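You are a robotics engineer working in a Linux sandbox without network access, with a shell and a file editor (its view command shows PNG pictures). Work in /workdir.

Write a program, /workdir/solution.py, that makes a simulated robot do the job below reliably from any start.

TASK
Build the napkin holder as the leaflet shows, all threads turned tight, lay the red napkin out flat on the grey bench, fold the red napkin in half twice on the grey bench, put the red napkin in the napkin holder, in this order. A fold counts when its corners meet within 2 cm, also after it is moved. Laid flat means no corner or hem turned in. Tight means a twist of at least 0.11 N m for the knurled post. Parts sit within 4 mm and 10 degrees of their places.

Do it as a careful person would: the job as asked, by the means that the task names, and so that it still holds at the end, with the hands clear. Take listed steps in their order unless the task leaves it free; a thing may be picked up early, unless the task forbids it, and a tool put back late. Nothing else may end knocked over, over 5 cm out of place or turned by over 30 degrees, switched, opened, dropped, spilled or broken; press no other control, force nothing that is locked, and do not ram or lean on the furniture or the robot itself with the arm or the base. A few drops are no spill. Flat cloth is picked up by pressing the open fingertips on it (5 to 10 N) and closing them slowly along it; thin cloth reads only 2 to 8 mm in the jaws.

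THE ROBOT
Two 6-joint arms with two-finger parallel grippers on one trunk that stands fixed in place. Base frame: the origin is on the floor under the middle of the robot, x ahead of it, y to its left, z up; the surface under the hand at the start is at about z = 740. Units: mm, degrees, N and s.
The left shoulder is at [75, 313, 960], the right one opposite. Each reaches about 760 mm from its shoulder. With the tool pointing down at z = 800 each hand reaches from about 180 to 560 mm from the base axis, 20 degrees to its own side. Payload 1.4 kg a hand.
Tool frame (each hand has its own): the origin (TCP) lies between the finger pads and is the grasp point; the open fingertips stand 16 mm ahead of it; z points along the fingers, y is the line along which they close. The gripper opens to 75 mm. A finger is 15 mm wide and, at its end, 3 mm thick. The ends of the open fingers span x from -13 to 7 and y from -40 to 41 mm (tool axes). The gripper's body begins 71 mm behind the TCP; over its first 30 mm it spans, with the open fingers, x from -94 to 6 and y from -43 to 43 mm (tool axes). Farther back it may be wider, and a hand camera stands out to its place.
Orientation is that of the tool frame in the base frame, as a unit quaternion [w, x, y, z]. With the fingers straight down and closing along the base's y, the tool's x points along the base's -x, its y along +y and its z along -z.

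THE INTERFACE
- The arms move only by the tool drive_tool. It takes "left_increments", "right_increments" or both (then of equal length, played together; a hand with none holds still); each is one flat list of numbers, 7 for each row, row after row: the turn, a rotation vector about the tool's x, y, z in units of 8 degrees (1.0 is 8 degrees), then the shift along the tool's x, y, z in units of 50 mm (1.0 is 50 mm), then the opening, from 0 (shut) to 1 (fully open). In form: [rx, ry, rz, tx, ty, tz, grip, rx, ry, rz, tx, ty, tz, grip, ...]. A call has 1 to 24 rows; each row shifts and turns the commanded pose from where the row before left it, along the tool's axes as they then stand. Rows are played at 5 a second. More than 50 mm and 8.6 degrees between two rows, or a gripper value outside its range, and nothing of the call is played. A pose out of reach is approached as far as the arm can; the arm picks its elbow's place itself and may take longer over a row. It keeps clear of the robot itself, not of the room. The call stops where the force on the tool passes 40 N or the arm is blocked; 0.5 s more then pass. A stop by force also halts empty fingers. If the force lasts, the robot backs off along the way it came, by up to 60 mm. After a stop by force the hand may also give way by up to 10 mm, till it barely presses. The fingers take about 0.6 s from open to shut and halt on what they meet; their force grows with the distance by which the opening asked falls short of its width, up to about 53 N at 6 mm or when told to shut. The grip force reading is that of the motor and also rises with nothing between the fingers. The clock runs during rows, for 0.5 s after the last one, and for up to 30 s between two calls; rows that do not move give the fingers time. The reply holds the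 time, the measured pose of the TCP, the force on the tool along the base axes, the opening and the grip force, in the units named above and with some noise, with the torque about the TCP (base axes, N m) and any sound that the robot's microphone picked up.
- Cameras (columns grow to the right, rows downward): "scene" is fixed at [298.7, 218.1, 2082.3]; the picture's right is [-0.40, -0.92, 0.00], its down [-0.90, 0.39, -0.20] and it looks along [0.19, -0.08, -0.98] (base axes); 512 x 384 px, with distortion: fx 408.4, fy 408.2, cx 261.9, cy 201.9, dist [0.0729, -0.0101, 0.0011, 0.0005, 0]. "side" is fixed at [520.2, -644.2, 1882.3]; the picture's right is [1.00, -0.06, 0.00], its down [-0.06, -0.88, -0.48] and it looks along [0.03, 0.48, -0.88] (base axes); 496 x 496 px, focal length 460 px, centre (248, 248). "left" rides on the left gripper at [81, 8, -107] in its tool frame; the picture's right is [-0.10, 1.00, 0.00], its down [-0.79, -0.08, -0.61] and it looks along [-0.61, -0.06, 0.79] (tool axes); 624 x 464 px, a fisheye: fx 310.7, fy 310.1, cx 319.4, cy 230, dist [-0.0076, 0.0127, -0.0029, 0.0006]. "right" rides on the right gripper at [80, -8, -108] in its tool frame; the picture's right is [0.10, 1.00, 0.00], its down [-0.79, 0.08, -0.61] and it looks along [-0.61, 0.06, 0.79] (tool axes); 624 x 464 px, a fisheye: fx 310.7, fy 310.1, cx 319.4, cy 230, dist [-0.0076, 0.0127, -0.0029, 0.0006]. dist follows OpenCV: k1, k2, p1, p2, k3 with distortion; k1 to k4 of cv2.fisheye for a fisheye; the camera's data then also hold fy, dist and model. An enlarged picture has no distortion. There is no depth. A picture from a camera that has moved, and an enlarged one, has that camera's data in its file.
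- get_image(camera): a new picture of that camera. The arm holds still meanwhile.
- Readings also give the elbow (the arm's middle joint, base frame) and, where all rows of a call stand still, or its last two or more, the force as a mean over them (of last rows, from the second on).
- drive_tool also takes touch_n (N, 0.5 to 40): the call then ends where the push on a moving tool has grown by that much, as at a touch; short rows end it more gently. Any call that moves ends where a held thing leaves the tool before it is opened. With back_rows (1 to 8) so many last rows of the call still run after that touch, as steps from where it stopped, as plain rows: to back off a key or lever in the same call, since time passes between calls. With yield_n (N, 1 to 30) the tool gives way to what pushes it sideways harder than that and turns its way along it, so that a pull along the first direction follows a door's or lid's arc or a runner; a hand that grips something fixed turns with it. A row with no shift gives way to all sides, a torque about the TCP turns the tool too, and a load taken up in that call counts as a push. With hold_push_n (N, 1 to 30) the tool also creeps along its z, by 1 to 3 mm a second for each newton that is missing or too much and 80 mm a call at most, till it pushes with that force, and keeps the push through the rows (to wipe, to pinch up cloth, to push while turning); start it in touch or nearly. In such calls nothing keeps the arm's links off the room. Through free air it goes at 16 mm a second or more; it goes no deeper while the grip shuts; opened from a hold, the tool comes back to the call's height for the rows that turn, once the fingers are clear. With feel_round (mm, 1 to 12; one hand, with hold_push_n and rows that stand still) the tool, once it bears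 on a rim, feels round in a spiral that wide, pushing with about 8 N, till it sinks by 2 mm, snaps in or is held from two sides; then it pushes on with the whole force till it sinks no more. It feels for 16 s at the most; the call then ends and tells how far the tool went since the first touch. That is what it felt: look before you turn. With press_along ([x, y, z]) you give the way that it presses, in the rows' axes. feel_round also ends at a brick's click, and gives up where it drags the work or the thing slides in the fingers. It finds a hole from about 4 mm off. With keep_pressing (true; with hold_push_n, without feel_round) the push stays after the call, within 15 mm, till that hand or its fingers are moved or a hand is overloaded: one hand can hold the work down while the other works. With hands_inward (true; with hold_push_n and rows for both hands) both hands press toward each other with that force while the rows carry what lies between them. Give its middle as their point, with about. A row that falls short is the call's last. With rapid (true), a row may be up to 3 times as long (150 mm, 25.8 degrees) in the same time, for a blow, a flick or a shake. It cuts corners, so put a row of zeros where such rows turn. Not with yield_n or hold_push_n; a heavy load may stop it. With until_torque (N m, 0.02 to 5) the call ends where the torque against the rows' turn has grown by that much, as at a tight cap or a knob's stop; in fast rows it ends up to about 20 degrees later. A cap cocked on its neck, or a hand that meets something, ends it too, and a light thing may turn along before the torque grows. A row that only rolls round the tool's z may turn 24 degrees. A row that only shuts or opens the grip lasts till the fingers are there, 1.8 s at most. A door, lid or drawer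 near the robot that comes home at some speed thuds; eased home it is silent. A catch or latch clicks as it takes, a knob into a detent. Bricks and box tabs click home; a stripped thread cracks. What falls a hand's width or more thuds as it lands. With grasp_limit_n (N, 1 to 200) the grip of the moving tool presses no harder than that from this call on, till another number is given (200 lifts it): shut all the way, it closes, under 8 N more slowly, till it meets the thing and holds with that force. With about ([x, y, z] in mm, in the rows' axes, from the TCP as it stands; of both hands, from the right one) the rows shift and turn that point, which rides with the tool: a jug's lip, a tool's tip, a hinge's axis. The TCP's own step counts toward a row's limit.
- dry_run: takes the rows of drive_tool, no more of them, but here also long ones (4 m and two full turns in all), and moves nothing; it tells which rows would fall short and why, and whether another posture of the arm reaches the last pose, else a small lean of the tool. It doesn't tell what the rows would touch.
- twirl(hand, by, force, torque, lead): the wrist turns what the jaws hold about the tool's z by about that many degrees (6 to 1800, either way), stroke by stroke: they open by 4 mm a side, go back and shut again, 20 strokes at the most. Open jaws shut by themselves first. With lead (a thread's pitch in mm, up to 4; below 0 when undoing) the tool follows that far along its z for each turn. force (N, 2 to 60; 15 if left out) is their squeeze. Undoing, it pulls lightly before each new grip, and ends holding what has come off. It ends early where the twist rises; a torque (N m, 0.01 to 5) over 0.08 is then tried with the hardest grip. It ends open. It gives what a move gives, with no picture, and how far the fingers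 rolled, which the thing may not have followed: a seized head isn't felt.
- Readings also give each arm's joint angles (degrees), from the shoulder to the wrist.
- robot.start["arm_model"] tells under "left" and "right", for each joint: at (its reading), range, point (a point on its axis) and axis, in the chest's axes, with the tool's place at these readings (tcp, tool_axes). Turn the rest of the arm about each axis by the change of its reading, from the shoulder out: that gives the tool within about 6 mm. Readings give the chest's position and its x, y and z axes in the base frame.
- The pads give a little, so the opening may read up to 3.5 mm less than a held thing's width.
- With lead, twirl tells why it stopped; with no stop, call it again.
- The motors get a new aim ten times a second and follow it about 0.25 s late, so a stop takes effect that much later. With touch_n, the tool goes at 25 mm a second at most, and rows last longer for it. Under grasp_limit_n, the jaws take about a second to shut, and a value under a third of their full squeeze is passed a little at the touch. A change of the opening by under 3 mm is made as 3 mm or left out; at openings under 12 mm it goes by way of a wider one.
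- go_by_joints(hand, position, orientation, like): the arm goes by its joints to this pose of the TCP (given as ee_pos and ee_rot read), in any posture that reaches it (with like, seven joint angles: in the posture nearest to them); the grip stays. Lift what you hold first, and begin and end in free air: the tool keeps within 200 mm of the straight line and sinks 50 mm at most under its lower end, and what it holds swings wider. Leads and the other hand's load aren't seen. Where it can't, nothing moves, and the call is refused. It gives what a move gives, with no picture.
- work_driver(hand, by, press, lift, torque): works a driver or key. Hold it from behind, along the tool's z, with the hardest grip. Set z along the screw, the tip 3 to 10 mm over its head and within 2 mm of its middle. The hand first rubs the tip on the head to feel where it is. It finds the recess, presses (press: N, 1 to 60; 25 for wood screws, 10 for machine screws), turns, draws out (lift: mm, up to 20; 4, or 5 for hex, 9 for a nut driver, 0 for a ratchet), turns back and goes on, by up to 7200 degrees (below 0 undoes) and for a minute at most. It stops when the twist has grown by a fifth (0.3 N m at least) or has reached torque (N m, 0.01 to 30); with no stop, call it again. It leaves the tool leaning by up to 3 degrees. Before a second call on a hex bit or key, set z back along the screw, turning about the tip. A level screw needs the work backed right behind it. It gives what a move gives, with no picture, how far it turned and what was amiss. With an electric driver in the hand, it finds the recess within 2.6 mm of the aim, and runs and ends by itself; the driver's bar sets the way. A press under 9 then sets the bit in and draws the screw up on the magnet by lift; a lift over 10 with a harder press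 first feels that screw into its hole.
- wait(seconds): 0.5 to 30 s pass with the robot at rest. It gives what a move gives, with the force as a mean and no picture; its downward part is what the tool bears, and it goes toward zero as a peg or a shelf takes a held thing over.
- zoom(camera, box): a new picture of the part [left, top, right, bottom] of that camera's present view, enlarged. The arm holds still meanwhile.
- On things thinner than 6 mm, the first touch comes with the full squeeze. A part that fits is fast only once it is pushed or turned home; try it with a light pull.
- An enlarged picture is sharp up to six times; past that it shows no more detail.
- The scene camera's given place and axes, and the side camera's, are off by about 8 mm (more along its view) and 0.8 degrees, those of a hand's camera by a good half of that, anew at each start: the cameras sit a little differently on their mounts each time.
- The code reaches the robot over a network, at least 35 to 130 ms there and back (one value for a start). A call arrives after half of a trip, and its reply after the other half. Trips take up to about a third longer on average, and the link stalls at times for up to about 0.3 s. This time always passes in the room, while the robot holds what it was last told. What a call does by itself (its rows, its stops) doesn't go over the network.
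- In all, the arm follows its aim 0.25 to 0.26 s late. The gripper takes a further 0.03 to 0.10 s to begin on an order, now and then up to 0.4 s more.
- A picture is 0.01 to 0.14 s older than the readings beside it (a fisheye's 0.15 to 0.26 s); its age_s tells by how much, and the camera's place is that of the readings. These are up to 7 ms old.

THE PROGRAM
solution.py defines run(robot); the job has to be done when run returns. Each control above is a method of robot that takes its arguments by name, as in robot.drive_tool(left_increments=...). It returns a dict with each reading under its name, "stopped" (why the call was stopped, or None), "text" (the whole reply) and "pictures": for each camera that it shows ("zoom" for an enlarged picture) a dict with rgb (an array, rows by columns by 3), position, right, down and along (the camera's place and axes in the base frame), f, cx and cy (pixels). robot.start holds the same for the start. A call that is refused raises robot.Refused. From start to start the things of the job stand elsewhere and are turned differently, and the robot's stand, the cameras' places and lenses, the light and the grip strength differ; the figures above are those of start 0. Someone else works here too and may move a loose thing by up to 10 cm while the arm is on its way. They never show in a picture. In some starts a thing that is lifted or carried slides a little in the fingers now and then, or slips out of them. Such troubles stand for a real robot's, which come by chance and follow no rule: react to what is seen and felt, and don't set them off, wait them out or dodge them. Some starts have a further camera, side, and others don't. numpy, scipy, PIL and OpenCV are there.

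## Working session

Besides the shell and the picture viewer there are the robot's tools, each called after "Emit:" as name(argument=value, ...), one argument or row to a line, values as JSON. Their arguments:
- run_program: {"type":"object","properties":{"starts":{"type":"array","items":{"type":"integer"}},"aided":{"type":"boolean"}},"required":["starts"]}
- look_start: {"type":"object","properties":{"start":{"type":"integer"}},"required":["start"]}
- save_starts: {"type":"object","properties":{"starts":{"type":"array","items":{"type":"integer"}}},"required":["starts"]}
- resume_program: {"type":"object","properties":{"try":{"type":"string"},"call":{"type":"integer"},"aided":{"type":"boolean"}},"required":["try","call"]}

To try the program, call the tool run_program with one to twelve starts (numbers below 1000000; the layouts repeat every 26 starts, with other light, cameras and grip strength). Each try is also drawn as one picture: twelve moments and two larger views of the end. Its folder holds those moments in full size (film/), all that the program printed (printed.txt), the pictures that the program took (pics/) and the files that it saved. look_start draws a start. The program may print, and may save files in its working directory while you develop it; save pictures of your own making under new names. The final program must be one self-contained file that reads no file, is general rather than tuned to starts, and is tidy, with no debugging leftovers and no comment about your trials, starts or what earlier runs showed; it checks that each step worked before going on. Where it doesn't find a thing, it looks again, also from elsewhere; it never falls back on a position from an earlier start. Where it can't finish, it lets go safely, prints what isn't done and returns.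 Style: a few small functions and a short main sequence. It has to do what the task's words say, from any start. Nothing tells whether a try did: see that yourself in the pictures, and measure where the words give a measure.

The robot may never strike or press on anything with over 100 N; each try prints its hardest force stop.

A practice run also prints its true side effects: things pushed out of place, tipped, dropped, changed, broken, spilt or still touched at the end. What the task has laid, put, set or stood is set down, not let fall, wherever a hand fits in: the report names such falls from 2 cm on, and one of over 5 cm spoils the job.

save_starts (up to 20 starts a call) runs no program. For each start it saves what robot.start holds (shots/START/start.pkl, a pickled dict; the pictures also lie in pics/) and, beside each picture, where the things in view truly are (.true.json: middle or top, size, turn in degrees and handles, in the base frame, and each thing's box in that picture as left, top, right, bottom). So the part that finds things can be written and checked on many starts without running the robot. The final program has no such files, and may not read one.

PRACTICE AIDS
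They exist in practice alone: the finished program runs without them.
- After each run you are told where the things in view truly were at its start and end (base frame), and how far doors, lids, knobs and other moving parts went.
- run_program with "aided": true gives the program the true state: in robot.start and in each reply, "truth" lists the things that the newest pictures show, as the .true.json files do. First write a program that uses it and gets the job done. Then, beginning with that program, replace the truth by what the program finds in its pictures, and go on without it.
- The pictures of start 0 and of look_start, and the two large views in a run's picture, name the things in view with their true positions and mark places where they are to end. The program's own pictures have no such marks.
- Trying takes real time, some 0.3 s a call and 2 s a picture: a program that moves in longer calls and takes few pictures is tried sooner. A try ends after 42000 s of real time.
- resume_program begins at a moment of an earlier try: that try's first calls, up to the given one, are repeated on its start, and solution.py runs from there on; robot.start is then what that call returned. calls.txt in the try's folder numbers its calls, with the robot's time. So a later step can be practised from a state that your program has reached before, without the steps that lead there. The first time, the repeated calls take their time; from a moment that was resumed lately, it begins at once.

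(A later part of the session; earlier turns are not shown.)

View /workdir/a.png

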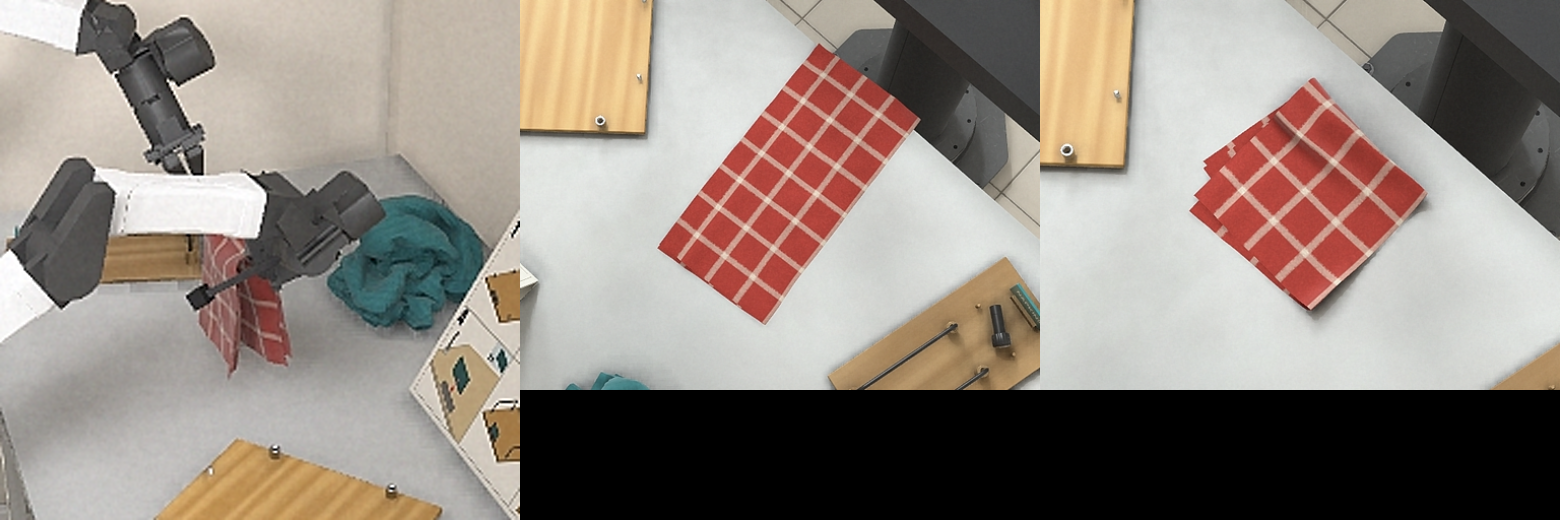

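```bash
cd /workdir
sed -n 1,191p src/b_robot.py | grep -n "def \|^class " ; cat tests/batch2.py; grep -n "class Plan" -A32 src/a_vision.py; grep -n "def bench_plan" -A8 src/*.py | head -14
```

```text
10:class Hand:
13:    def __init__(self, rig, name, side):
22:    def update(self, reply):
28:    def true(self, read):
32:    def motors(self, tool):
37:    def joints(self, tools):
43:    def slack(self, tools):
47:    def pose(self):
51:    def aim(self):
54:    def line(self, goal, step=45.0, start=None):
61:    def arc(self, goal, start=None):
73:    def rows(self, path):
85:    def follow(self, poses, opening=None, **options):
89:    def go(self, goal, step=45.0, opening=None, **options):
92:    def nudge(self, by, step=45.0, **options):
95:    def jaws(self, opening, **options):
100:    def settle(self, goal, within=1.0, tries=5):
103:    def corrected(self, goal, gain=0.8, most=18.0):
109:    def pushing(self, tool, force, point=(0, 0, 0)):
116:    def picture(self):
119:    def mounted(self, view):
125:class Rig:
128:    def __init__(self, robot):
135:    def other(self, hand):
138:    def update(self, reply):
147:    def drive(self, paths, **options):
164:    def settle(self, goals, within=1.0, tries=5):
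173:    def picture(self, camera):
176:    def overview(self):
181:    def zoom(self, view, points, least=80):
BITES = {'A': ((-8, 30), (-2, 26), (4, 20), (8, 14), (10, 0), (10, 0), (10, 0)),
         'B': ((-8, 30), (-3, 22), (2, 14), (6, 0), (6, 0), (6, 0)),
         'C': ((-8, 30), (2, 28), (12, 24), (18, 14), (20, 0), (20, 0), (20, 0))}
def state(room, frame, fresh=True):
    if fresh: room.rig.robot.get_image(camera='scene')
    tc = tcs(room); p = carry(inv(frame), tc)
    return f'{pair_gaps(tc)[-1]:3d} x' + ' '.join('%4.0f' % v for v in p[:, 0]) + ' y' + ' '.join('%4.0f' % v for v in p[:, 1]) + ' z' + ' '.join('%3.0f' % v for v in p[:, 2])
def edge_view(room, h, name):
    v = h.picture(); z = room.rig.zoom(v, carry(h.pose, box((0, -25), (-45, 45), (-25, 45)))); keep(z, name)
cur = {}
def watch_pinch(rig, name):
    if cur.get('O') and name == 'shut': edge_view(cur['room'], cur['O'], tag[0] + name)
def watch_hang(d): pass
def watch_down(d): pass
def go(room, c, d, name):
    tag[0] = name; cur['room'] = room; cur['O'] = next((h for h, g in d.grips.items() if g[1].brim), None); require(d.grips, 'no grips ' + name); mark(c, d)
    print('ST', name, 'from', state(room, d.start, False), round(d.cost))
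    try: d.play(c)
    finally: cur['O'] = None
    c = look(room, name); print('ST', name, 'laid', state(room, d.end, False)); c.view.end = d.end; keep(c.view, name); return c
def cycle(room, c, story, k):
    room.mishaps = 0
    d = plan_first_fold(room, c); c = go(room, c, d, f'f1_{k}'); story.append(f'f1{pair_gaps(c.tc)[:2]}')
    if pair_gaps(c.tc)[1] > 35: return
    s, opened = plan_turn(room, c, d.end[:2, 0]); s.play(c)
    c = look(room, f't_{k}'); story.append(f't{pair_gaps(c.tc)[:2]}')
    d = plan_second_fold(room, middle_pinches(c, opened, (10, 14))); c = go(room, c, d, f'f2_{k}'); story.append(f'f2:{pair_gaps(c.tc)[-1]}')
    for j in range(4):
        if pair_gaps(c.tc)[-1] > 40 or _tm.time() - room.rig.robot.t0 > 3000: return
        opened = d.end[:2, 1] * next(g[0] for g in d.grips.values() if g[1].brim); name = 'ABC'[(start_no() + k + j) % 3]; Scoop.bite = BITES[name]
        e = fold_drape(room, crease_pinches(c, d.end[:2, 0], opened), Scoop)
        try: c = go(room, c, e, f's{j}{name}_{k}'); d = e; story.append(f'{name}{pair_gaps(c.tc)[-1]}')
        except Mishap as m:
            let_go(room.rig, dict.fromkeys(room.rig.hands, 42), 40); c = look(room, f'm{j}_{k}'); story.append(f'{name}[{str(m)[:9]}]{pair_gaps(c.tc)[-1]}')
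@guard
def run(robot):
    room = unbuilt(robot); story = []; neat = False; smooth = 0
    try:
        for k in range(40):
            try:
                c = look(room, f'r{k}'); story.append(f'{c.open * 100:.0f}'); tag[0] = f'r{k}'
                flat = is_flat(c)
                if _tm.time() - robot.t0 > (2600 if flat else 2400): return
                if flat:
                    story.append('FLAT'); neat = False; smooth = 0; cycle(room, c, story, k); continue
                s = plan_smoothing(room, c) if smooth and c.share > 0.7 else None
                if s: smooth -= 1; story.append('S'); mark(c, s) if 0 else None; s.play(c); continue
                d = plan_spread(room, c, not neat or c.share > 0.8); mark(c, d); neat = d.pull is HEM_PULL; smooth = 2 * neat
                story.append(('N' if neat else 'r') + '*' * (len(d.grips) == 1)); d.play(c)
            except Mishap as e:
                print(e); story.append(f'[{str(e)[:16]}]'); room.mishaps += 1
                let_go(room.rig, dict.fromkeys(room.rig.hands, 42), 30)
    finally: say(' '.join(story))
src/e_parts.py:107:def bench_plan(room, view, z, cell):
src/e_parts.py-108-    """A plan of the bench top, in which what the arms hide counts as unseen."""
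src/e_parts.py-109-    corners = carry(room.bench, box(*np.outer(BENCH_SIZE / 2, (-1, 1)), (0,)))
src/e_parts.py-110-    shown = view.on_level(box((0, view.size[0] - 1), (0, view.size[1] - 1), (0,))[:, :2], z) if view.hand is None else corners
src/e_parts.py-111-    plan = Plan(view, z, np.maximum(corners.min(0), shown.min(0)), np.minimum(corners.max(0), shown.max(0)), cell)
src/e_parts.py-112-    arms = np.concatenate([arm_balls(hand, hand.pose) for hand in room.rig.hands if hand is not view.hand])
src/e_parts.py-113-    plan.seen &= within(plan.points, room.bench, BENCH_SIZE / 2 - 4) & ~shaded(plan, view, arms)
src/e_parts.py-114-    return plan
src/e_parts.py-115-
```

```bash
cd /workdir; cat > tests/t8c.py <<'E'
def state(room, frame, fresh=True):
    if fresh: room.rig.robot.get_image(camera='scene')
    tc = tcs(room); p = carry(inv(frame), tc)
    return f'{pair_gaps(tc)[1]:3d} {pair_gaps(tc)[-1]:3d} x' + ' '.join('%4.0f' % v for v in p[:, 0]) + ' y' + ' '.join('%4.0f' % v for v in p[:, 1]) + ' z' + ' '.join('%3.0f' % v for v in p[:, 2])
def watch_hang(d): pass
def watch_down(d): pass
def watch_pinch(rig, name): pass
def top(room, d, name):
    z = room.rig.zoom(room.rig.overview(), carry(d.end, box((-90, 230), (-220, 220), (0,)))); z.end = d.end; z.grey = room.grey; z.tc = tcs(room); z.hands = [h.pose for h in room.rig.hands]; keep(z, tag[0] + name)
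    say(' ', name, state(room, d.end, False), [carry(inv(d.end), carry(h.pose, FINGERTIPS)).round().tolist() for h in room.rig.hands])
LAP_PULL = Pull([(-45, 372, 0), (-45, 345, 0)], [(83, 300, 0), (190, 208, 0), (240, 130, 0)],
                [(165, 135, 0), (115, 138, 8), (70, 115, 15), (38, 80, 15), (22, 42, 10), (15, 14, 5), (0, 8, 2), (0, 2, 0)], 55)
class Lap(Drape):
    def through(self, first, last, step):
        if last != -2: return super().through(first, last, step)
        top(self.room, self, 'swing')
        super().through(first, first + 1, 25); top(self.room, self, 'mid')
        super().through(first + 1, -4, 25); top(self.room, self, 'near')
        super().through(-4, -2, 8); top(self.room, self, 'down')
def plan_lap(room, cloth):
    inward, yaw = cloth.side(X[:2])[0], heading(room.bench[:, 0])
    tips = sorted((tip for tip in cloth.tips if tip.true > 0.2), key=lambda tip: tip.place @ inward)[:2]
    end = free_place(room, (NAPKIN / 2 + 40, NAPKIN), yaw, (390, 10)) @ shift(45 - NAPKIN / 4)
    return Lap(room, [tip_pinches(cloth, tip._replace(true=1), inward, True) for tip in tips], inward, end, LAP_PULL, NAPKIN + 5).plan()
E
cat > tests/t8.py <<'E'
@guard
def run(robot):
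    src = f'090_start{start_no()}'
    room, _ = restore(robot, src, {3: 73, 2: 71, 0: 116, 5: 70, 9: 162, 24: 116}[start_no()]); relink(room); rig = room.rig
    for h in rig.hands: h.squeeze = 0
    c = look(room, 'flat'); d = plan_lap(room, c); tag[0] = 'a'; require(d.grips, 'no grips'); mark(c, d)
    say('from', state(room, d.start, False), round(d.cost), at(d.end).round()); d.play(c); c = look(room, 'a'); say(' laid', state(room, d.end, False), d.width, d.span)
E
python3 build.py tests/cloth_common.py tests/t8c.py tests/t8.py
```

```text
(no output)
```

Emit:
resume_program(
  try="090_start3",
  call=73,
  aided=true,
)

```text
start 3: the program ran to its end; ended at 177 s after 37 calls; force stops 0; side effects: none; picture: runs/132_start3/film.png
truly, at the start (base frame, mm): napkin holder middle [508.0, -368.0, 752.0], turned 42.0 degrees; name plate middle [340.0, 391.0, 769.0], turned -103.0 degrees; wire rail middle [527.0, 383.0, 778.0], turned -103.0 degrees; knurled post middle [647.0, 407.0, 751.0], turned 43.0 degrees; wire rail middle [510.0, 315.0, 778.0], turned -103.0 degrees; knurled post middle [386.0, 378.0, 760.0], turned -58.0 degrees; red napkin middle [506.0, -6.0, 759.0], its own corners [[539.0, 16.0, 741.0], [593.0, -76.0, 742.0], [491.0, -103.0, 741.0], [377.0, 105.0, 741.0]], 24% lying open; grey bench top [648.0, -20.0, 740.0], turned -90.0 degrees; napkin holder top [508.0, -368.0, 752.0], turned 42.0 degrees; rail board middle [465.0, 361.0, 755.0], turned -103.0 degrees
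truly, at the end (base frame, mm): napkin holder middle [508.0, -368.0, 752.0], turned 42.0 degrees; name plate middle [340.0, 391.0, 769.0], turned -103.0 degrees; wire rail middle [527.0, 383.0, 778.0], turned -103.0 degrees; knurled post middle [647.0, 407.0, 751.0], turned 43.0 degrees; wire rail middle [510.0, 315.0, 778.0], turned -103.0 degrees; knurled post middle [386.0, 378.0, 760.0], turned -58.0 degrees; red napkin middle [420.0, 46.0, 743.0], its own corners [[293.0, 221.0, 741.0], [310.0, -121.0, 741.0], [384.0, -142.0, 741.0], [370.0, 231.0, 741.0]], 54% lying open; grey bench top [648.0, -20.0, 740.0], turned -90.0 degrees; napkin holder top [508.0, -368.0, 752.0], turned 42.0 degrees; rail board middle [465.0, 361.0, 755.0], turned -103.0 degrees
from 369 530 x -28  -27  341  341 y 188 -187 -193  180 z -1  -1   3  -1 10 [341.  40. 742.]
  swing 225 439 x 234  229   38   39 y 191 -186 -185  191 z111 106  -1  -1 [[241.0, 184.0, 127.0], [236.0, -183.0, 124.0]]
  mid 170 416 x 161  156   37   39 y 194 -184 -185  190 z118 119  -1  -1 [[169.0, 185.0, 134.0], [168.0, -179.0, 136.0]]
  near  30 378 x  10    8   38   38 y 191 -187 -184  190 z -2   0  -1  -1 [[12.0, 183.0, 16.0], [17.0, -181.0, 18.0]]
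  down  48 377 x  -7  -10   38   30 y 190 -184 -184  188 z -2  -1  -1  -1 [[7.0, 182.0, 6.0], [5.0, -180.0, 7.0]]
 laid  78 374 x -53  -36   38   24 y 180 -162 -183  190 z -1  -1  -1  -1 370.4469018936797 355.91428291129256
```

```bash
cd /workdir/dev; rm -f ../a.png; ../py grid2.py 132_start3 3 520 390 aswing amid anear adown a; tail -22 ../runs/132_start3/log.txt | cut -c1-220
```

```text
[checkpoint flat: call 75]
flat open 0.99 share 1.00: sim 118 real 1 call 75
   plan 10 [('left', [293.0, 224.0], -92, [0, 25, 0]), ('right', [292.0, -135.0], 90, [10, 27, 10])] [341.  40. 742.]
from 369 530 x -28  -27  341  341 y 188 -187 -193  180 z -1  -1   3  -1 10 [341.  40. 742.]
   seen left [-2  2] 0.9914776 0.774169921875
   seen right [ 1 -1] 0.98294383 0.744873046875
   pinched 1.5 [('left', 2.0), ('right', 1.7)]
  swing 225 439 x 234  229   38   39 y 191 -186 -185  191 z111 106  -1  -1 [[241.0, 184.0, 127.0], [236.0, -183.0, 124.0]]
  mid 170 416 x 161  156   37   39 y 194 -184 -185  190 z118 119  -1  -1 [[169.0, 185.0, 134.0], [168.0, -179.0, 136.0]]
  near  30 378 x  10    8   38   38 y 191 -187 -184  190 z -2   0  -1  -1 [[12.0, 183.0, 16.0], [17.0, -181.0, 18.0]]
  down  48 377 x  -7  -10   38   30 y 190 -184 -184  188 z -2  -1  -1  -1 [[7.0, 182.0, 6.0], [5.0, -180.0, 7.0]]
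   down [1.7, 1.7]
[checkpoint a: call 110]
a open 0.54 share 0.54: sim 177 real 141 call 110
 laid  78 374 x -53  -36   38   24 y 180 -162 -183  190 z -1  -1  -1  -1 370.4469018936797 355.91428291129256
```

View /workdir/a.png

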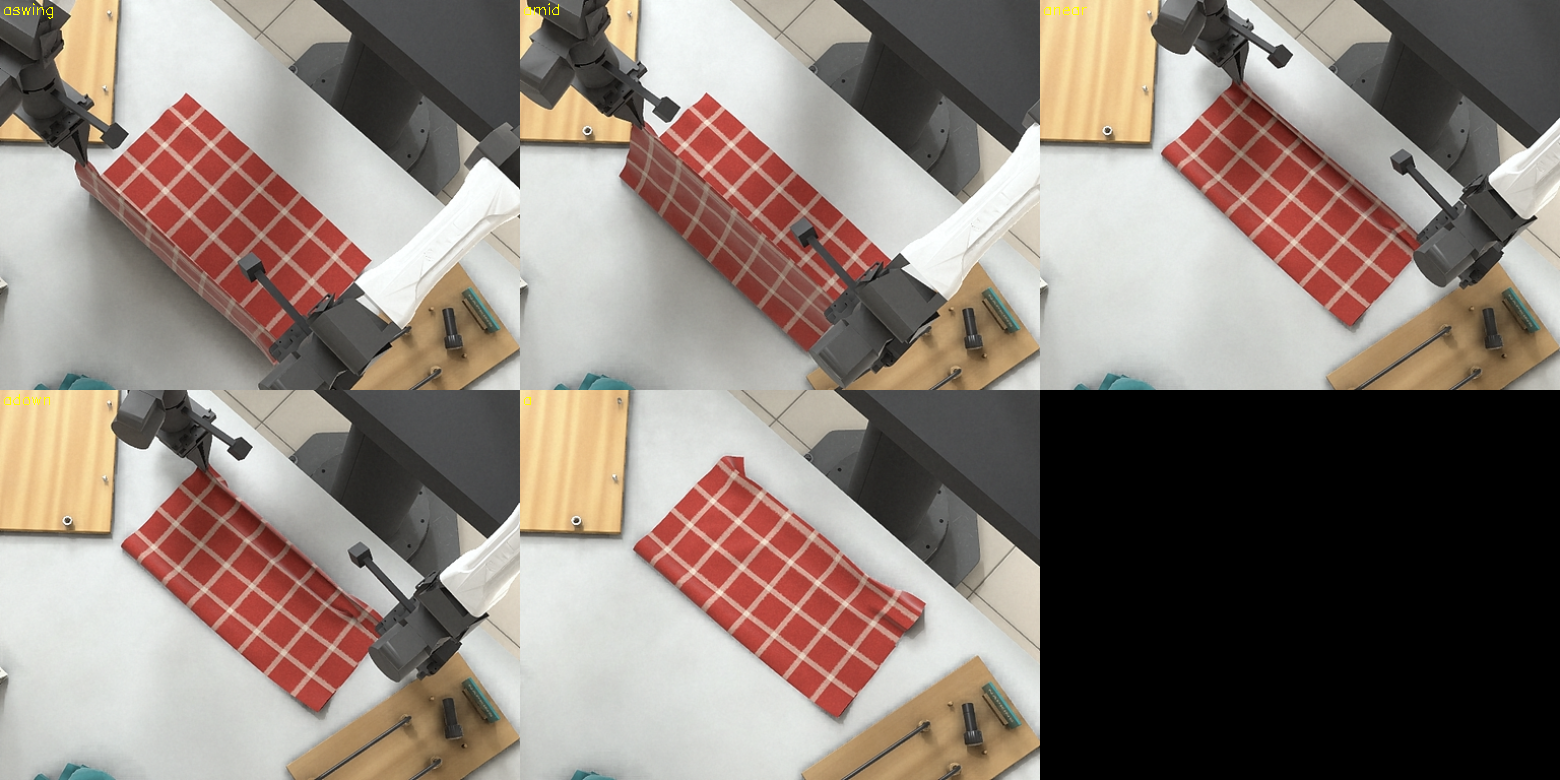

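```bash
cd /workdir; cat > tests/t8c.py <<'E'
def state(room, frame, fresh=True):
    if fresh: room.rig.robot.get_image(camera='scene')
    tc = tcs(room); p = carry(inv(frame), tc)
    return f'{pair_gaps(tc)[1]:3d} {pair_gaps(tc)[-1]:3d} x' + ' '.join('%4.0f' % v for v in p[:, 0]) + ' y' + ' '.join('%4.0f' % v for v in p[:, 1]) + ' z' + ' '.join('%3.0f' % v for v in p[:, 2])
def watch_hang(d): pass
def watch_down(d): pass
def watch_pinch(rig, name): pass
def top(room, d, name):
    z = room.rig.zoom(room.rig.overview(), carry(d.end, box((-110, 200), (-220, 220), (0,)))); z.end = d.end; z.grey = room.grey; z.tc = tcs(room); z.hands = [h.pose for h in room.rig.hands]; keep(z, tag[0] + name)
    say(' ', name, state(room, d.end, False), [carry(inv(d.end), carry(h.pose, FINGERTIPS)).round().tolist() for h in room.rig.hands])
LAP_PULL = Pull([(-144, 372, 0), (-144, 345, 0)], [(-16, 300, 0), (91, 208, 0), (141, 130, 0)],
                [(95, 135, 0), (55, 118, 0), (22, 85, -5), (2, 50, -12), (-10, 24, -15), (-4, 9, -15), (0, 3, -15)], 55)
LOWER_HEM = -61.0
def lower_half(room, frame):
    """Where the lower half's hem lies: the frame, turned and shifted onto it."""
    xs, ys = np.arange(-150.0, 60), np.arange(-165.0, 166, 5)
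    view = room.rig.zoom(room.rig.overview(), carry(frame, box(xs[[0, -1]], ys[[0, -1]], (0,))))
    points = carry(frame, box(xs, ys, (0,))).reshape(len(xs), len(ys), 3)
    red = redness(np.log(sample(view.rgb, view.project(points)) + 20.0) - room.grey) > 0.3
    hem = xs[red.argmax(0)]; ok = red.any(0)
    lines = [np.polyfit(ys[[i, j]], hem[[i, j]], 1) for i in range(0, len(ys), 3) for j in range(i + 15, len(ys), 3) if ok[i] and ok[j]]
    near = max((ok & (np.abs(np.polyval(line, ys) - hem) < 3) for line in lines), key=np.sum)
    slope, x = np.polyfit(ys[near], hem[near], 1)
    say('  hem', round(x, 1), round(slope * 187, 1), near.sum(), len(ys))
    return frame @ shift(x) @ turn(Z, -np.degrees(slope))
class Lap(Drape):
    def through(self, first, last, step):
        if last != -2: return super().through(first, last, step)
        end = lower_half(self.room, self.end) @ shift(-LOWER_HEM)
        self.stops[first:] = end @ inv(self.end) @ self.stops[first:]; self.end = end
        top(self.room, self, 'swing')
        super().through(first, -4, 25); top(self.room, self, 'near')
        super().through(-4, -2, 8); top(self.room, self, 'down')
def plan_lap(room, cloth):
    inward, yaw = cloth.side(X[:2])[0], heading(room.bench[:, 0])
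    tips = sorted((tip for tip in cloth.tips if tip.true > 0.2), key=lambda tip: tip.place @ inward)[:2]
    end = free_place(room, (NAPKIN / 2 + 60, NAPKIN), yaw, (440, 10)) @ shift(-LOWER_HEM - NAPKIN / 4)
    return Lap(room, [tip_pinches(cloth, tip._replace(true=1), inward, True) for tip in tips], inward, end, LAP_PULL, NAPKIN + 5).plan()
E
grep -n "logs" src/a_vision.py | head; python3 build.py tests/cloth_common.py tests/t8c.py tests/t8.py
```

```text
(no output)
```

Emit:
resume_program(
  try="090_start3",
  call=73,
  aided=true,
)

```text
start 3: the program ran to its end; ended at 179 s after 44 calls; force stops 0; side effects: none; picture: runs/133_start3/film.png
truly, at the start (base frame, mm): napkin holder middle [508.0, -368.0, 752.0], turned 42.0 degrees; name plate middle [340.0, 391.0, 769.0], turned -103.0 degrees; wire rail middle [527.0, 383.0, 778.0], turned -103.0 degrees; knurled post middle [647.0, 407.0, 751.0], turned 43.0 degrees; wire rail middle [510.0, 315.0, 778.0], turned -103.0 degrees; knurled post middle [386.0, 378.0, 760.0], turned -58.0 degrees; red napkin middle [506.0, -6.0, 759.0], its own corners [[539.0, 16.0, 741.0], [593.0, -76.0, 742.0], [491.0, -103.0, 741.0], [377.0, 105.0, 741.0]], 24% lying open; grey bench top [648.0, -20.0, 740.0], turned -90.0 degrees; napkin holder top [508.0, -368.0, 752.0], turned 42.0 degrees; rail board middle [465.0, 361.0, 755.0], turned -103.0 degrees
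truly, at the end (base frame, mm): napkin holder middle [508.0, -368.0, 752.0], turned 42.0 degrees; name plate middle [340.0, 391.0, 769.0], turned -103.0 degrees; wire rail middle [527.0, 383.0, 778.0], turned -103.0 degrees; knurled post middle [647.0, 407.0, 751.0], turned 43.0 degrees; wire rail middle [510.0, 315.0, 778.0], turned -103.0 degrees; knurled post middle [386.0, 378.0, 760.0], turned -58.0 degrees; red napkin middle [436.0, 45.0, 742.0], its own corners [[391.0, 231.0, 743.0], [393.0, -142.0, 744.0], [340.0, -139.0, 741.0], [352.0, 235.0, 741.0]], 48% lying open; grey bench top [648.0, -20.0, 740.0], turned -90.0 degrees; napkin holder top [508.0, -368.0, 752.0], turned 42.0 degrees; rail board middle [465.0, 361.0, 755.0], turned -103.0 degrees
from 369 530 x -28  -27  341  341 y 188 -187 -193  180 z -1  -1   3  -1 11 [407.  40. 742.]
  hem -68.9 1.3 46 67
  swing 228 440 x 139  138  -60  -59 y 192 -184 -183  192 z112 101  -1  -1 [[147.0, 185.0, 126.0], [144.0, -179.0, 121.0]]
  near  48 382 x -18  -14  -60  -59 y 191 -187 -183  192 z 14  13  -1  -1 [[-9.0, 183.0, 27.0], [-5.0, -181.0, 29.0]]
  down  51 381 x -14  -13  -64  -57 y 192 -186 -181  193 z  0  -1  -1  -1 [[-2.0, 185.0, 6.0], [0.0, -180.0, 7.0]]
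 laid  53 379 x -14   -9  -62  -53 y 190 -183 -180  194 z  1   2  -1  -1 372.0048899270469 356.4690809526583
```

```bash
cd /workdir/dev; rm -f ../a.png; ../py grid2.py 133_start3 3 520 390 anear adown a
```

```text
(no output)
```

View /workdir/a.png

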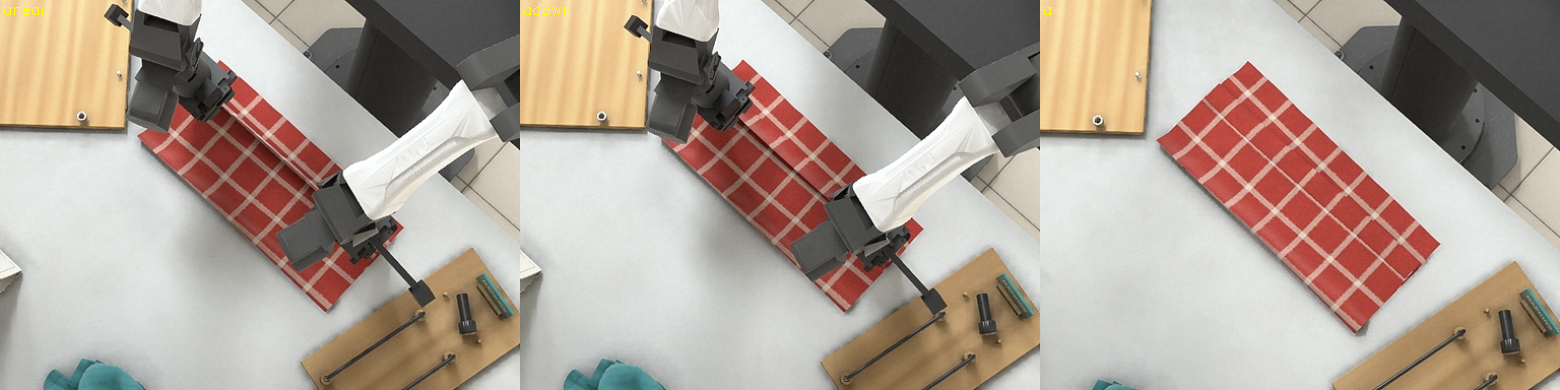

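```bash
cd /workdir; ./py - <<'E'
from sub import sub
sub('tests/t8c.py','''LAP_PULL = Pull([(-144, 372, 0), (-144, 345, 0)], [(-16, 300, 0), (91, 208, 0), (141, 130, 0)],
                [(95, 135, 0), (55, 118, 0), (22, 85, -5), (2, 50, -12), (-10, 24, -15), (-4, 9, -15), (0, 3, -15)], 55)
LOWER_HEM = -61.0''','''LAP_PULL = Pull([(-105, 372, 0), (-105, 345, 0)], [(23, 300, 0), (130, 208, 0), (180, 130, 0)],
                [(115, 142, 0), (65, 122, 0), (28, 87, -5), (5, 50, -12), (-8, 24, -15), (-4, 9, -15), (0, 3, -15)], 55)
LOWER_HEM = -26.0''')
sub('tests/t8c.py','np.arange(-150.0, 60)','np.arange(-120.0, 90)')
sub('tests/t8c.py',"""        top(self.room, self, 'swing')
        super().through(first, -4, 25); top(self.room, self, 'near')
""","""        say('  swing', state(self.room, self.end, False))
        super().through(first, -4, 25)
""")
E
cat >> tests/t8c.py <<'E'
def go(room, c, d, name):
    tag[0] = name; require(d.grips, 'no grips ' + name); mark(c, d); say(name, state(room, d.start, False), round(d.cost))
    d.play(c); c = look(room, name); say(' laid', state(room, d.end, False)); c.view.end = d.end; keep(c.view, name); return c
def chain(room, c, k='', scoops=2):
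    d = plan_lap(room, c); c = go(room, c, d, 'f1' + k)
    if pair_gaps(c.tc)[1] > 30: return c
    s, opened = plan_turn(room, c, -d.end[:2, 0]); s.play(c); c = look(room, 't' + k)
    d = plan_second_fold(room, middle_pinches(c, opened, (10, 14))); c = go(room, c, d, 'f2' + k)
    for j in range(scoops):
        if pair_gaps(c.tc)[-1] > 30: return c
        opened = d.end[:2, 1] * next(g[0] for g in d.grips.values() if g[1].brim)
        d = fold_drape(room, crease_pinches(c, d.end[:2, 0], opened), Scoop); c = go(room, c, d, f's{j}{k}')
    return c
E
cat > tests/t8.py <<'E'
@guard
def run(robot):
    src = f'090_start{start_no()}'
    room, _ = restore(robot, src, {3: 73, 2: 71, 0: 116, 5: 70, 9: 162, 24: 116}[start_no()]); relink(room); rig = room.rig
    for h in rig.hands: h.squeeze = 0
    chain(room, look(room, 'flat'), '', 1)
E
python3 build.py tests/cloth_common.py tests/t8c.py tests/t8.py
```

```text
(no output)
```

Emit:
resume_program(
  try="090_start3",
  call=73,
  aided=true,
)

```text
start 3: the program ran to its end; ended at 169 s after 33 calls; force stops 0; side effects: none; picture: runs/134_start3/film.png
truly, at the start (base frame, mm): napkin holder middle [508.0, -368.0, 752.0], turned 42.0 degrees; name plate middle [340.0, 391.0, 769.0], turned -103.0 degrees; wire rail middle [527.0, 383.0, 778.0], turned -103.0 degrees; knurled post middle [647.0, 407.0, 751.0], turned 43.0 degrees; wire rail middle [510.0, 315.0, 778.0], turned -103.0 degrees; knurled post middle [386.0, 378.0, 760.0], turned -58.0 degrees; red napkin middle [506.0, -6.0, 759.0], its own corners [[539.0, 16.0, 741.0], [593.0, -76.0, 742.0], [491.0, -103.0, 741.0], [377.0, 105.0, 741.0]], 24% lying open; grey bench top [648.0, -20.0, 740.0], turned -90.0 degrees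; napkin holder top [508.0, -368.0, 752.0], turned 42.0 degrees; rail board middle [465.0, 361.0, 755.0], turned -103.0 degrees
truly, at the end (base frame, mm): napkin holder middle [508.0, -368.0, 752.0], turned 42.0 degrees; name plate middle [340.0, 391.0, 769.0], turned -103.0 degrees; wire rail middle [527.0, 383.0, 778.0], turned -103.0 degrees; knurled post middle [647.0, 407.0, 751.0], turned 43.0 degrees; wire rail middle [510.0, 315.0, 778.0], turned -103.0 degrees; knurled post middle [386.0, 378.0, 760.0], turned -58.0 degrees; red napkin middle [429.0, 45.0, 742.0], its own corners [[373.0, 233.0, 742.0], [369.0, -141.0, 744.0], [345.0, -137.0, 741.0], [365.0, 237.0, 741.0]], 44% lying open; grey bench top [648.0, -20.0, 740.0], turned -90.0 degrees; napkin holder top [508.0, -368.0, 752.0], turned 42.0 degrees; rail board middle [465.0, 361.0, 755.0], turned -103.0 degrees
f1 369 530 x -28  -27  341  341 y 188 -187 -193  180 z -1  -1   3  -1 11
  hem -21.2 3.0 43 67
  swing 223 437 x 167  170  -25  -25 y 194 -183 -182  193 z112 102  -1  -1
  down  23 379 x -14  -11  -33  -20 y 190 -187 -179  192 z  0  -1  -1  -2 [[-3.0, 183.0, 6.0], [2.0, -182.0, 7.0]]
 laid  25 378 x -11   -9  -33  -19 y 192 -182 -178  196 z  0   2  -1  -1
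EXC Mishap('the folded napkin cannot be turned') ['run:2881', 'chain:2868', 'plan_turn:2622', 'require:31']
```

```bash
cd /workdir/dev; rm -f ../a.png; ../py grid2.py 134_start3 4 400 300 f1 t f2 s0
```

```text
(no output)
```

View /workdir/a.png

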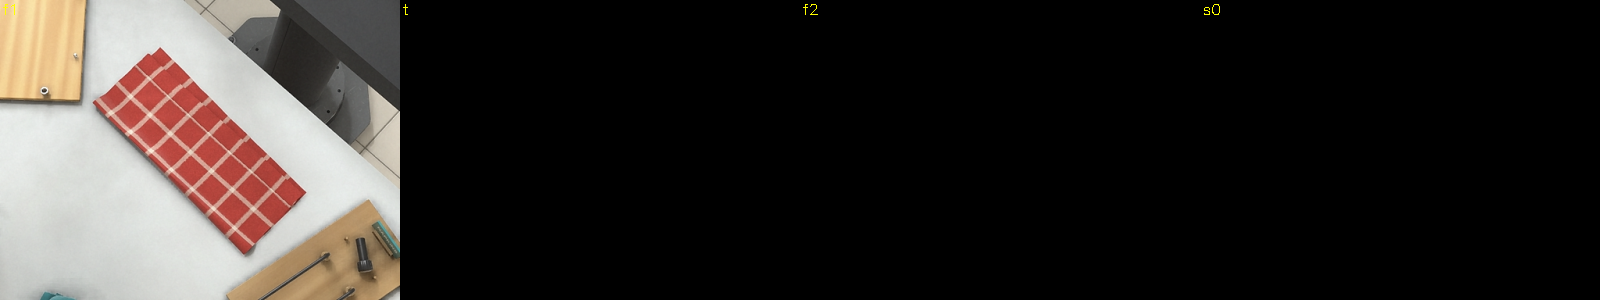

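```bash
cd /workdir; ./py - <<'E'
from sub import sub
import re
s=open('tests/t8c.py').read()
a=s.index('def lower_half'); b=s.index('def plan_lap')
s=s[:a]+'''def lengthwise(cloth, frame):
    """The wave of the stripes that run along a frame's x, just inside the hem at its origin."""
    steps = np.arange(-175, 175)
    points = strip(at(frame)[:2], frame[:2, 1], steps, np.arange(8, 60, 4)[:, None] * frame[:2, 0])
    seen = cloth.read(cloth.plan.seen, points).min(1) > 0.9
    return stripe_wave(cloth.read(cloth.red, points)[seen], steps[seen])
def lower_half(room, frame):
    """Where the lower half's hem lies: the frame, turned and shifted onto it, and the stripes there."""
    xs, ys = np.arange(-120.0, 90), np.arange(-165.0, 166, 5)
    view = room.rig.zoom(room.rig.overview(), carry(frame, box(xs[[0, -1]], (-190, 190), (0,))))
    cloth = Cloth(bench_plan(room, view, CLOTH_Z, 1.0), room.grey)
    red = cloth.read(cloth.red, strip(at(frame)[:2], frame[:2, 0], xs, ys[:, None] * frame[:2, 1])) > 0.3
    hem, ok = xs[red.argmax(0)], red.any(0)
    lines = [np.polyfit(ys[[i, j]], hem[[i, j]], 1) for i in range(0, len(ys), 3) for j in range(i + 15, len(ys), 3) if ok[i] and ok[j]]
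    near = max((ok & (np.abs(np.polyval(line, ys) - hem) < 3) for line in lines), key=np.sum)
    slope, x = np.polyfit(ys[near], hem[near], 1)
    say('  hem', round(x, 1), round(slope * 187, 1), near.sum(), len(ys))
    frame = frame @ shift(x) @ turn(Z, -np.degrees(slope))
    return frame, lengthwise(cloth, frame)
class Lap(Drape):
    def play(self, cloth):
        self.stripes = lengthwise(cloth, self.start @ shift(-HEM_INSET)); super().play(cloth)
    def through(self, first, last, step):
        if last != -2: return super().through(first, last, step)
        hem, stripes = lower_half(self.room, self.end)
        end = hem @ shift(-LOWER_HEM, wave_shift(stripes / self.stripes))
        self.stops[first:] = end @ inv(self.end) @ self.stops[first:]; self.end = end
        say('  swing', state(self.room, self.end, False), round(wave_shift(stripes / self.stripes), 1))
        super().through(first, -4, 25)
        self.room.rig.settle({hand: path[0] for hand, path in self.paths(-5).items()}, 1.3, 3)
        lags = {hand: at(hand.aim) - at(path[0]) for hand, path in self.paths(-5).items()}
        say('  near', state(self.room, self.end), [(v @ end[:3, :3]).round(1).tolist() for v in lags.values()])
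        self.shifts = {hand: self.shifts[hand] + lags[hand] * [1, 1, 0] for hand in lags}
        super().through(-4, -2, 8); top(self.room, self, 'down')
'''+s[b:]
open('tests/t8c.py','w').write(s)
sub('i_napkin.py','heading(room.bench[:, 0]) + by, (400, aside + 20), 45)','heading(room.bench[:, 0] * opened[0]) + by, (400, aside + 20), 45)')
E
python3 build.py tests/cloth_common.py tests/t8c.py tests/t8.py
```

```text
(no output)
```

Emit:
resume_program(
  try="090_start3",
  call=73,
  aided=true,
)

```text
start 3: the program ran to its end; ended at 214 s after 57 calls; force stops 0; side effects: none; picture: runs/135_start3/film.png
truly, at the start (base frame, mm): napkin holder middle [508.0, -368.0, 752.0], turned 42.0 degrees; name plate middle [340.0, 391.0, 769.0], turned -103.0 degrees; wire rail middle [527.0, 383.0, 778.0], turned -103.0 degrees; knurled post middle [647.0, 407.0, 751.0], turned 43.0 degrees; wire rail middle [510.0, 315.0, 778.0], turned -103.0 degrees; knurled post middle [386.0, 378.0, 760.0], turned -58.0 degrees; red napkin middle [506.0, -6.0, 759.0], its own corners [[539.0, 16.0, 741.0], [593.0, -76.0, 742.0], [491.0, -103.0, 741.0], [377.0, 105.0, 741.0]], 24% lying open; grey bench top [648.0, -20.0, 740.0], turned -90.0 degrees; napkin holder top [508.0, -368.0, 752.0], turned 42.0 degrees; rail board middle [465.0, 361.0, 755.0], turned -103.0 degrees
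truly, at the end (base frame, mm): napkin holder middle [508.0, -368.0, 752.0], turned 42.0 degrees; name plate middle [340.0, 391.0, 769.0], turned -103.0 degrees; wire rail middle [527.0, 383.0, 778.0], turned -103.0 degrees; knurled post middle [647.0, 407.0, 751.0], turned 43.0 degrees; wire rail middle [510.0, 315.0, 778.0], turned -103.0 degrees; knurled post middle [386.0, 378.0, 760.0], turned -58.0 degrees; red napkin middle [446.0, 43.0, 744.0], its own corners [[594.0, 179.0, 741.0], [252.0, 58.0, 741.0], [242.0, 54.0, 740.0], [598.0, 168.0, 741.0]], 45% lying open; grey bench top [648.0, -20.0, 740.0], turned -90.0 degrees; napkin holder top [508.0, -368.0, 752.0], turned 42.0 degrees; rail board middle [465.0, 361.0, 755.0], turned -103.0 degrees
f1 369 530 x -28  -27  341  341 y 188 -187 -193  180 z -1  -1   3  -1 11
  hem -22.4 -0.9 35 67
  swing 231 445 x 178  175  -26  -24 y 192 -186 -188  186 z108 112  -1  -1 2.7
  near  14 379 x -17  -18  -26  -25 y 190 -189 -189  186 z 10   8  -1  -1 [[-2.4, 7.5, 0.4], [-3.3, -9.0, -3.5]]
  down   9 379 x -13  -15  -24  -20 y 190 -189 -189  186 z -1  -1  -1  -2 [[-1.0, 183.0, 5.0], [-1.0, -186.0, 9.0]]
 laid  17 376 x -37  -30  -30  -20 y 193 -170 -181  195 z -1  -1  -1  -1
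EXC Mishap('no grips f2') ['run:2895', 'chain:2883', 'go:2877', 'require:31']
```

```bash
cd /workdir/dev; rm -f ../a.png; ../py grid2.py 135_start3 4 400 300 f1 t f2 s0
```

```text
(no output)
```

View /workdir/a.png

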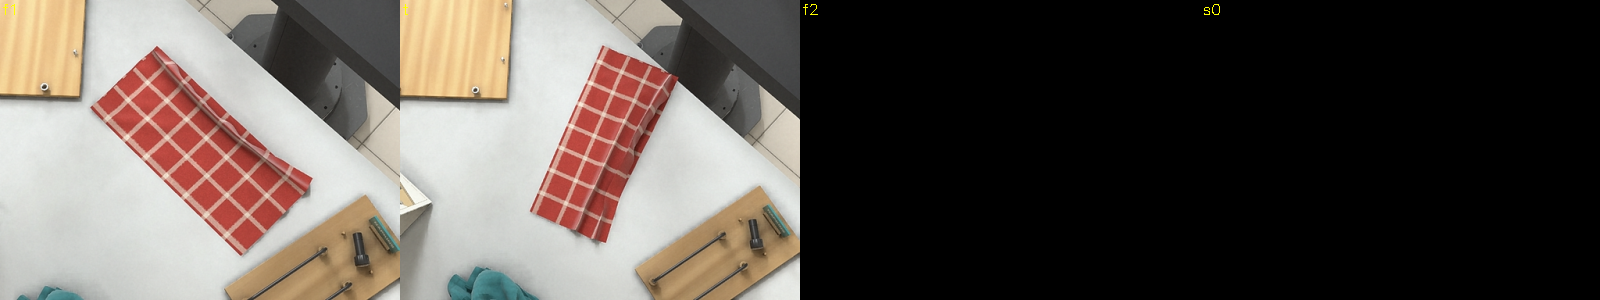

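```bash
cd /workdir; ./py - <<'E'
from sub import sub
s=open('tests/t8c.py').read()
a=s.index('LAP_PULL ='); b=s.index('def lengthwise')
s=s[:a]+'''LAP_PULL = Pull([(-140, 372, 0), (-140, 345, 0)], [(-12, 300, 0), (95, 208, 0), (145, 130, 0)],
                [(95, 135, 0), (55, 118, 0), (22, 85, -5), (2, 50, -12), (-8, 24, -15), (-4, 9, -10), (0, 3, 0)], 48)
LOWER_HEM = -61.0
'''+s[b:]
a=s.index("        self.room.rig.settle({hand: path[0]"); b=s.index('def plan_lap')
s=s[:a]+'''        super().through(-4, -2, 8); top(self.room, self, 'down')
    def leave(self):
        rig, paths = self.room.rig, self.paths(-3)
        steps = [(0, 3, 0), (0, 5, 2), (0, 5, 4), *((share, 5, 4) for share in np.linspace(0, 1, 7)[1:]), (1, 5, 4)]
        rig.drive({hand: [(hand.pushing(moved(blend(*path[:2], share), -sink * Z), -force * Z, FINGERTIPS), share * self.parting) for share, sink, force in steps] for hand, path in paths.items()})
        top(self.room, self, 'open')
        sweep(rig, {hand: [moved(hand.pose, rise * Z) for rise in (0, 10, 50)] for hand in paths}, 20)
'''+s[b:]
s=s.replace('np.arange(-120.0, 90)','np.arange(-150.0, 60)')
open('tests/t8c.py','w').write(s)
E
python3 build.py tests/cloth_common.py tests/t8c.py tests/t8.py; grep -n "turn \|seen" runs/135_start3/log.txt | cut -c1-150; sed -n 100,115p src/b_robot.py
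```

```text
5:   seen left [-1  0] 0.98428077 0.7833696705426356
6:   seen right [ 1 -1] 0.9839789 0.74298095703125
16:   turn -80 [440.  30. 742.] 8.120251100062024 18.010278953161308
    def settle(self, goal, within=1.0, tries=5):
        return self.rig.settle({self: goal}, within, tries)

    def corrected(self, goal, gain=0.8, most=18.0):
        """The aim that should bring the soft joints from where they rest to the goal."""
        q = self.joints(self.aim) + gain * (self.joints(goal) - self.joints(self.pose))
        aim = moved(forward(self.side, q + self.offsets), self.base) if joint_slack(q) > 0 else goal
        return aim if apart(aim, goal)[0] < most else goal

    def pushing(self, tool, force, point=(0, 0, 0)):
        """The aim that makes the soft joints bear on something at this pose with a force at a point of the tool."""
        q = self.joints(tool) + self.offsets
        ways = [carry(forward(self.side, q + 0.01 * e) - forward(self.side, q), point) for e in np.eye(6)]
        torques = np.array(ways) @ force / np.radians(0.01) / 1000
        return moved(forward(self.side, q + torques / JOINT_STIFFNESS), self.base)
```

Emit:
resume_program(
  try="090_start3",
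  call=73,
  aided=true,
)

```text
start 3: the program ran to its end; ended at 184 s after 43 calls; force stops 0; side effects: none; picture: runs/136_start3/film.png
truly, at the start (base frame, mm): napkin holder middle [508.0, -368.0, 752.0], turned 42.0 degrees; name plate middle [340.0, 391.0, 769.0], turned -103.0 degrees; wire rail middle [527.0, 383.0, 778.0], turned -103.0 degrees; knurled post middle [647.0, 407.0, 751.0], turned 43.0 degrees; wire rail middle [510.0, 315.0, 778.0], turned -103.0 degrees; knurled post middle [386.0, 378.0, 760.0], turned -58.0 degrees; red napkin middle [506.0, -6.0, 759.0], its own corners [[539.0, 16.0, 741.0], [593.0, -76.0, 742.0], [491.0, -103.0, 741.0], [377.0, 105.0, 741.0]], 24% lying open; grey bench top [648.0, -20.0, 740.0], turned -90.0 degrees; napkin holder top [508.0, -368.0, 752.0], turned 42.0 degrees; rail board middle [465.0, 361.0, 755.0], turned -103.0 degrees
truly, at the end (base frame, mm): napkin holder middle [508.0, -368.0, 752.0], turned 42.0 degrees; name plate middle [340.0, 391.0, 769.0], turned -103.0 degrees; wire rail middle [527.0, 383.0, 778.0], turned -103.0 degrees; knurled post middle [647.0, 407.0, 751.0], turned 43.0 degrees; wire rail middle [510.0, 315.0, 778.0], turned -103.0 degrees; knurled post middle [386.0, 378.0, 760.0], turned -58.0 degrees; red napkin middle [426.0, 37.0, 742.0], its own corners [[349.0, 222.0, 742.0], [378.0, -154.0, 742.0], [343.0, -158.0, 741.0], [312.0, 212.0, 741.0]], 51% lying open; grey bench top [648.0, -20.0, 740.0], turned -90.0 degrees; napkin holder top [508.0, -368.0, 752.0], turned 42.0 degrees; rail board middle [465.0, 361.0, 755.0], turned -103.0 degrees
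f1 369 530 x -28  -27  341  341 y 188 -187 -193  180 z -1  -1   3  -1 11
  hem -59.7 -9.1 53 67
  swing 231 443 x 145  128  -60  -60 y 190 -184 -188  186 z105 107  -1  -1 -10.1
  down  41 382 x -17  -15  -55  -58 y 191 -187 -190  187 z -1  -1  -1  -1 [[-3.0, 184.0, 4.0], [0.0, -182.0, 5.0]]
  open  40 381 x -53  -46  -81  -92 y 192 -187 -188  184 z -1  -1  -1  -1 [[-17.0, 184.0, 2.0], [-9.0, -183.0, 3.0]]
 laid  38 380 x -55  -44  -80  -92 y 191 -186 -188  183 z  0   0  -1  -1
```

```bash
cd /workdir/dev; rm -f ../a.png; ../py grid2.py 136_start3 3 480 360 f1down f1open f1 t f2 s0
```

```text
(no output)
```

View /workdir/a.png

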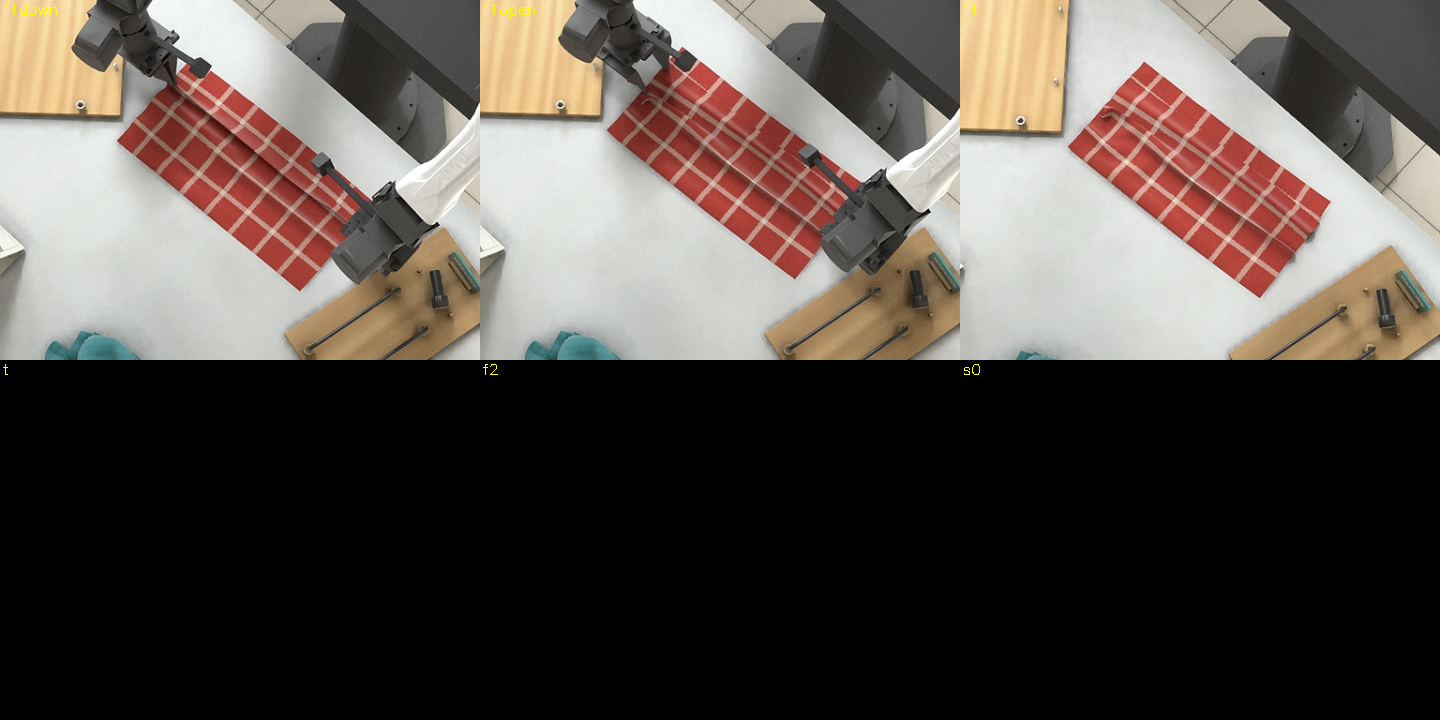

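```bash
cd /workdir; ./py - <<'E'
from sub import sub
s=open('tests/t8c.py').read()
s=s.replace("(2, 50, -12), (-8, 24, -15), (-4, 9, -10), (0, 3, 0)], 48)","(8, 58, -12), (2, 42, -15), (0, 30, -15)], 70)")
a=s.index("    def leave(self):"); b=s.index('def plan_lap')
s=s[:a]+'''    def leave(self):
        rig, paths = self.room.rig, self.paths(-3)
        rig.drive({hand: [(path[0], self.parting)] * 4 + [(moved(path[0], 40 * Z), self.parting)] for hand, path in paths.items()})
'''+s[b:]
open('tests/t8c.py','w').write(s)
sub('tests/t8c.py',"if pair_gaps(c.tc)[1] > 30: return c\n    s,","if pair_gaps(c.tc)[1] > 30 or not scoops: return c\n    s,")
sub('tests/t8.py',"'', 1)","'', 0)")
E
python3 build.py tests/cloth_common.py tests/t8c.py tests/t8.py
```

```text
(no output)
```

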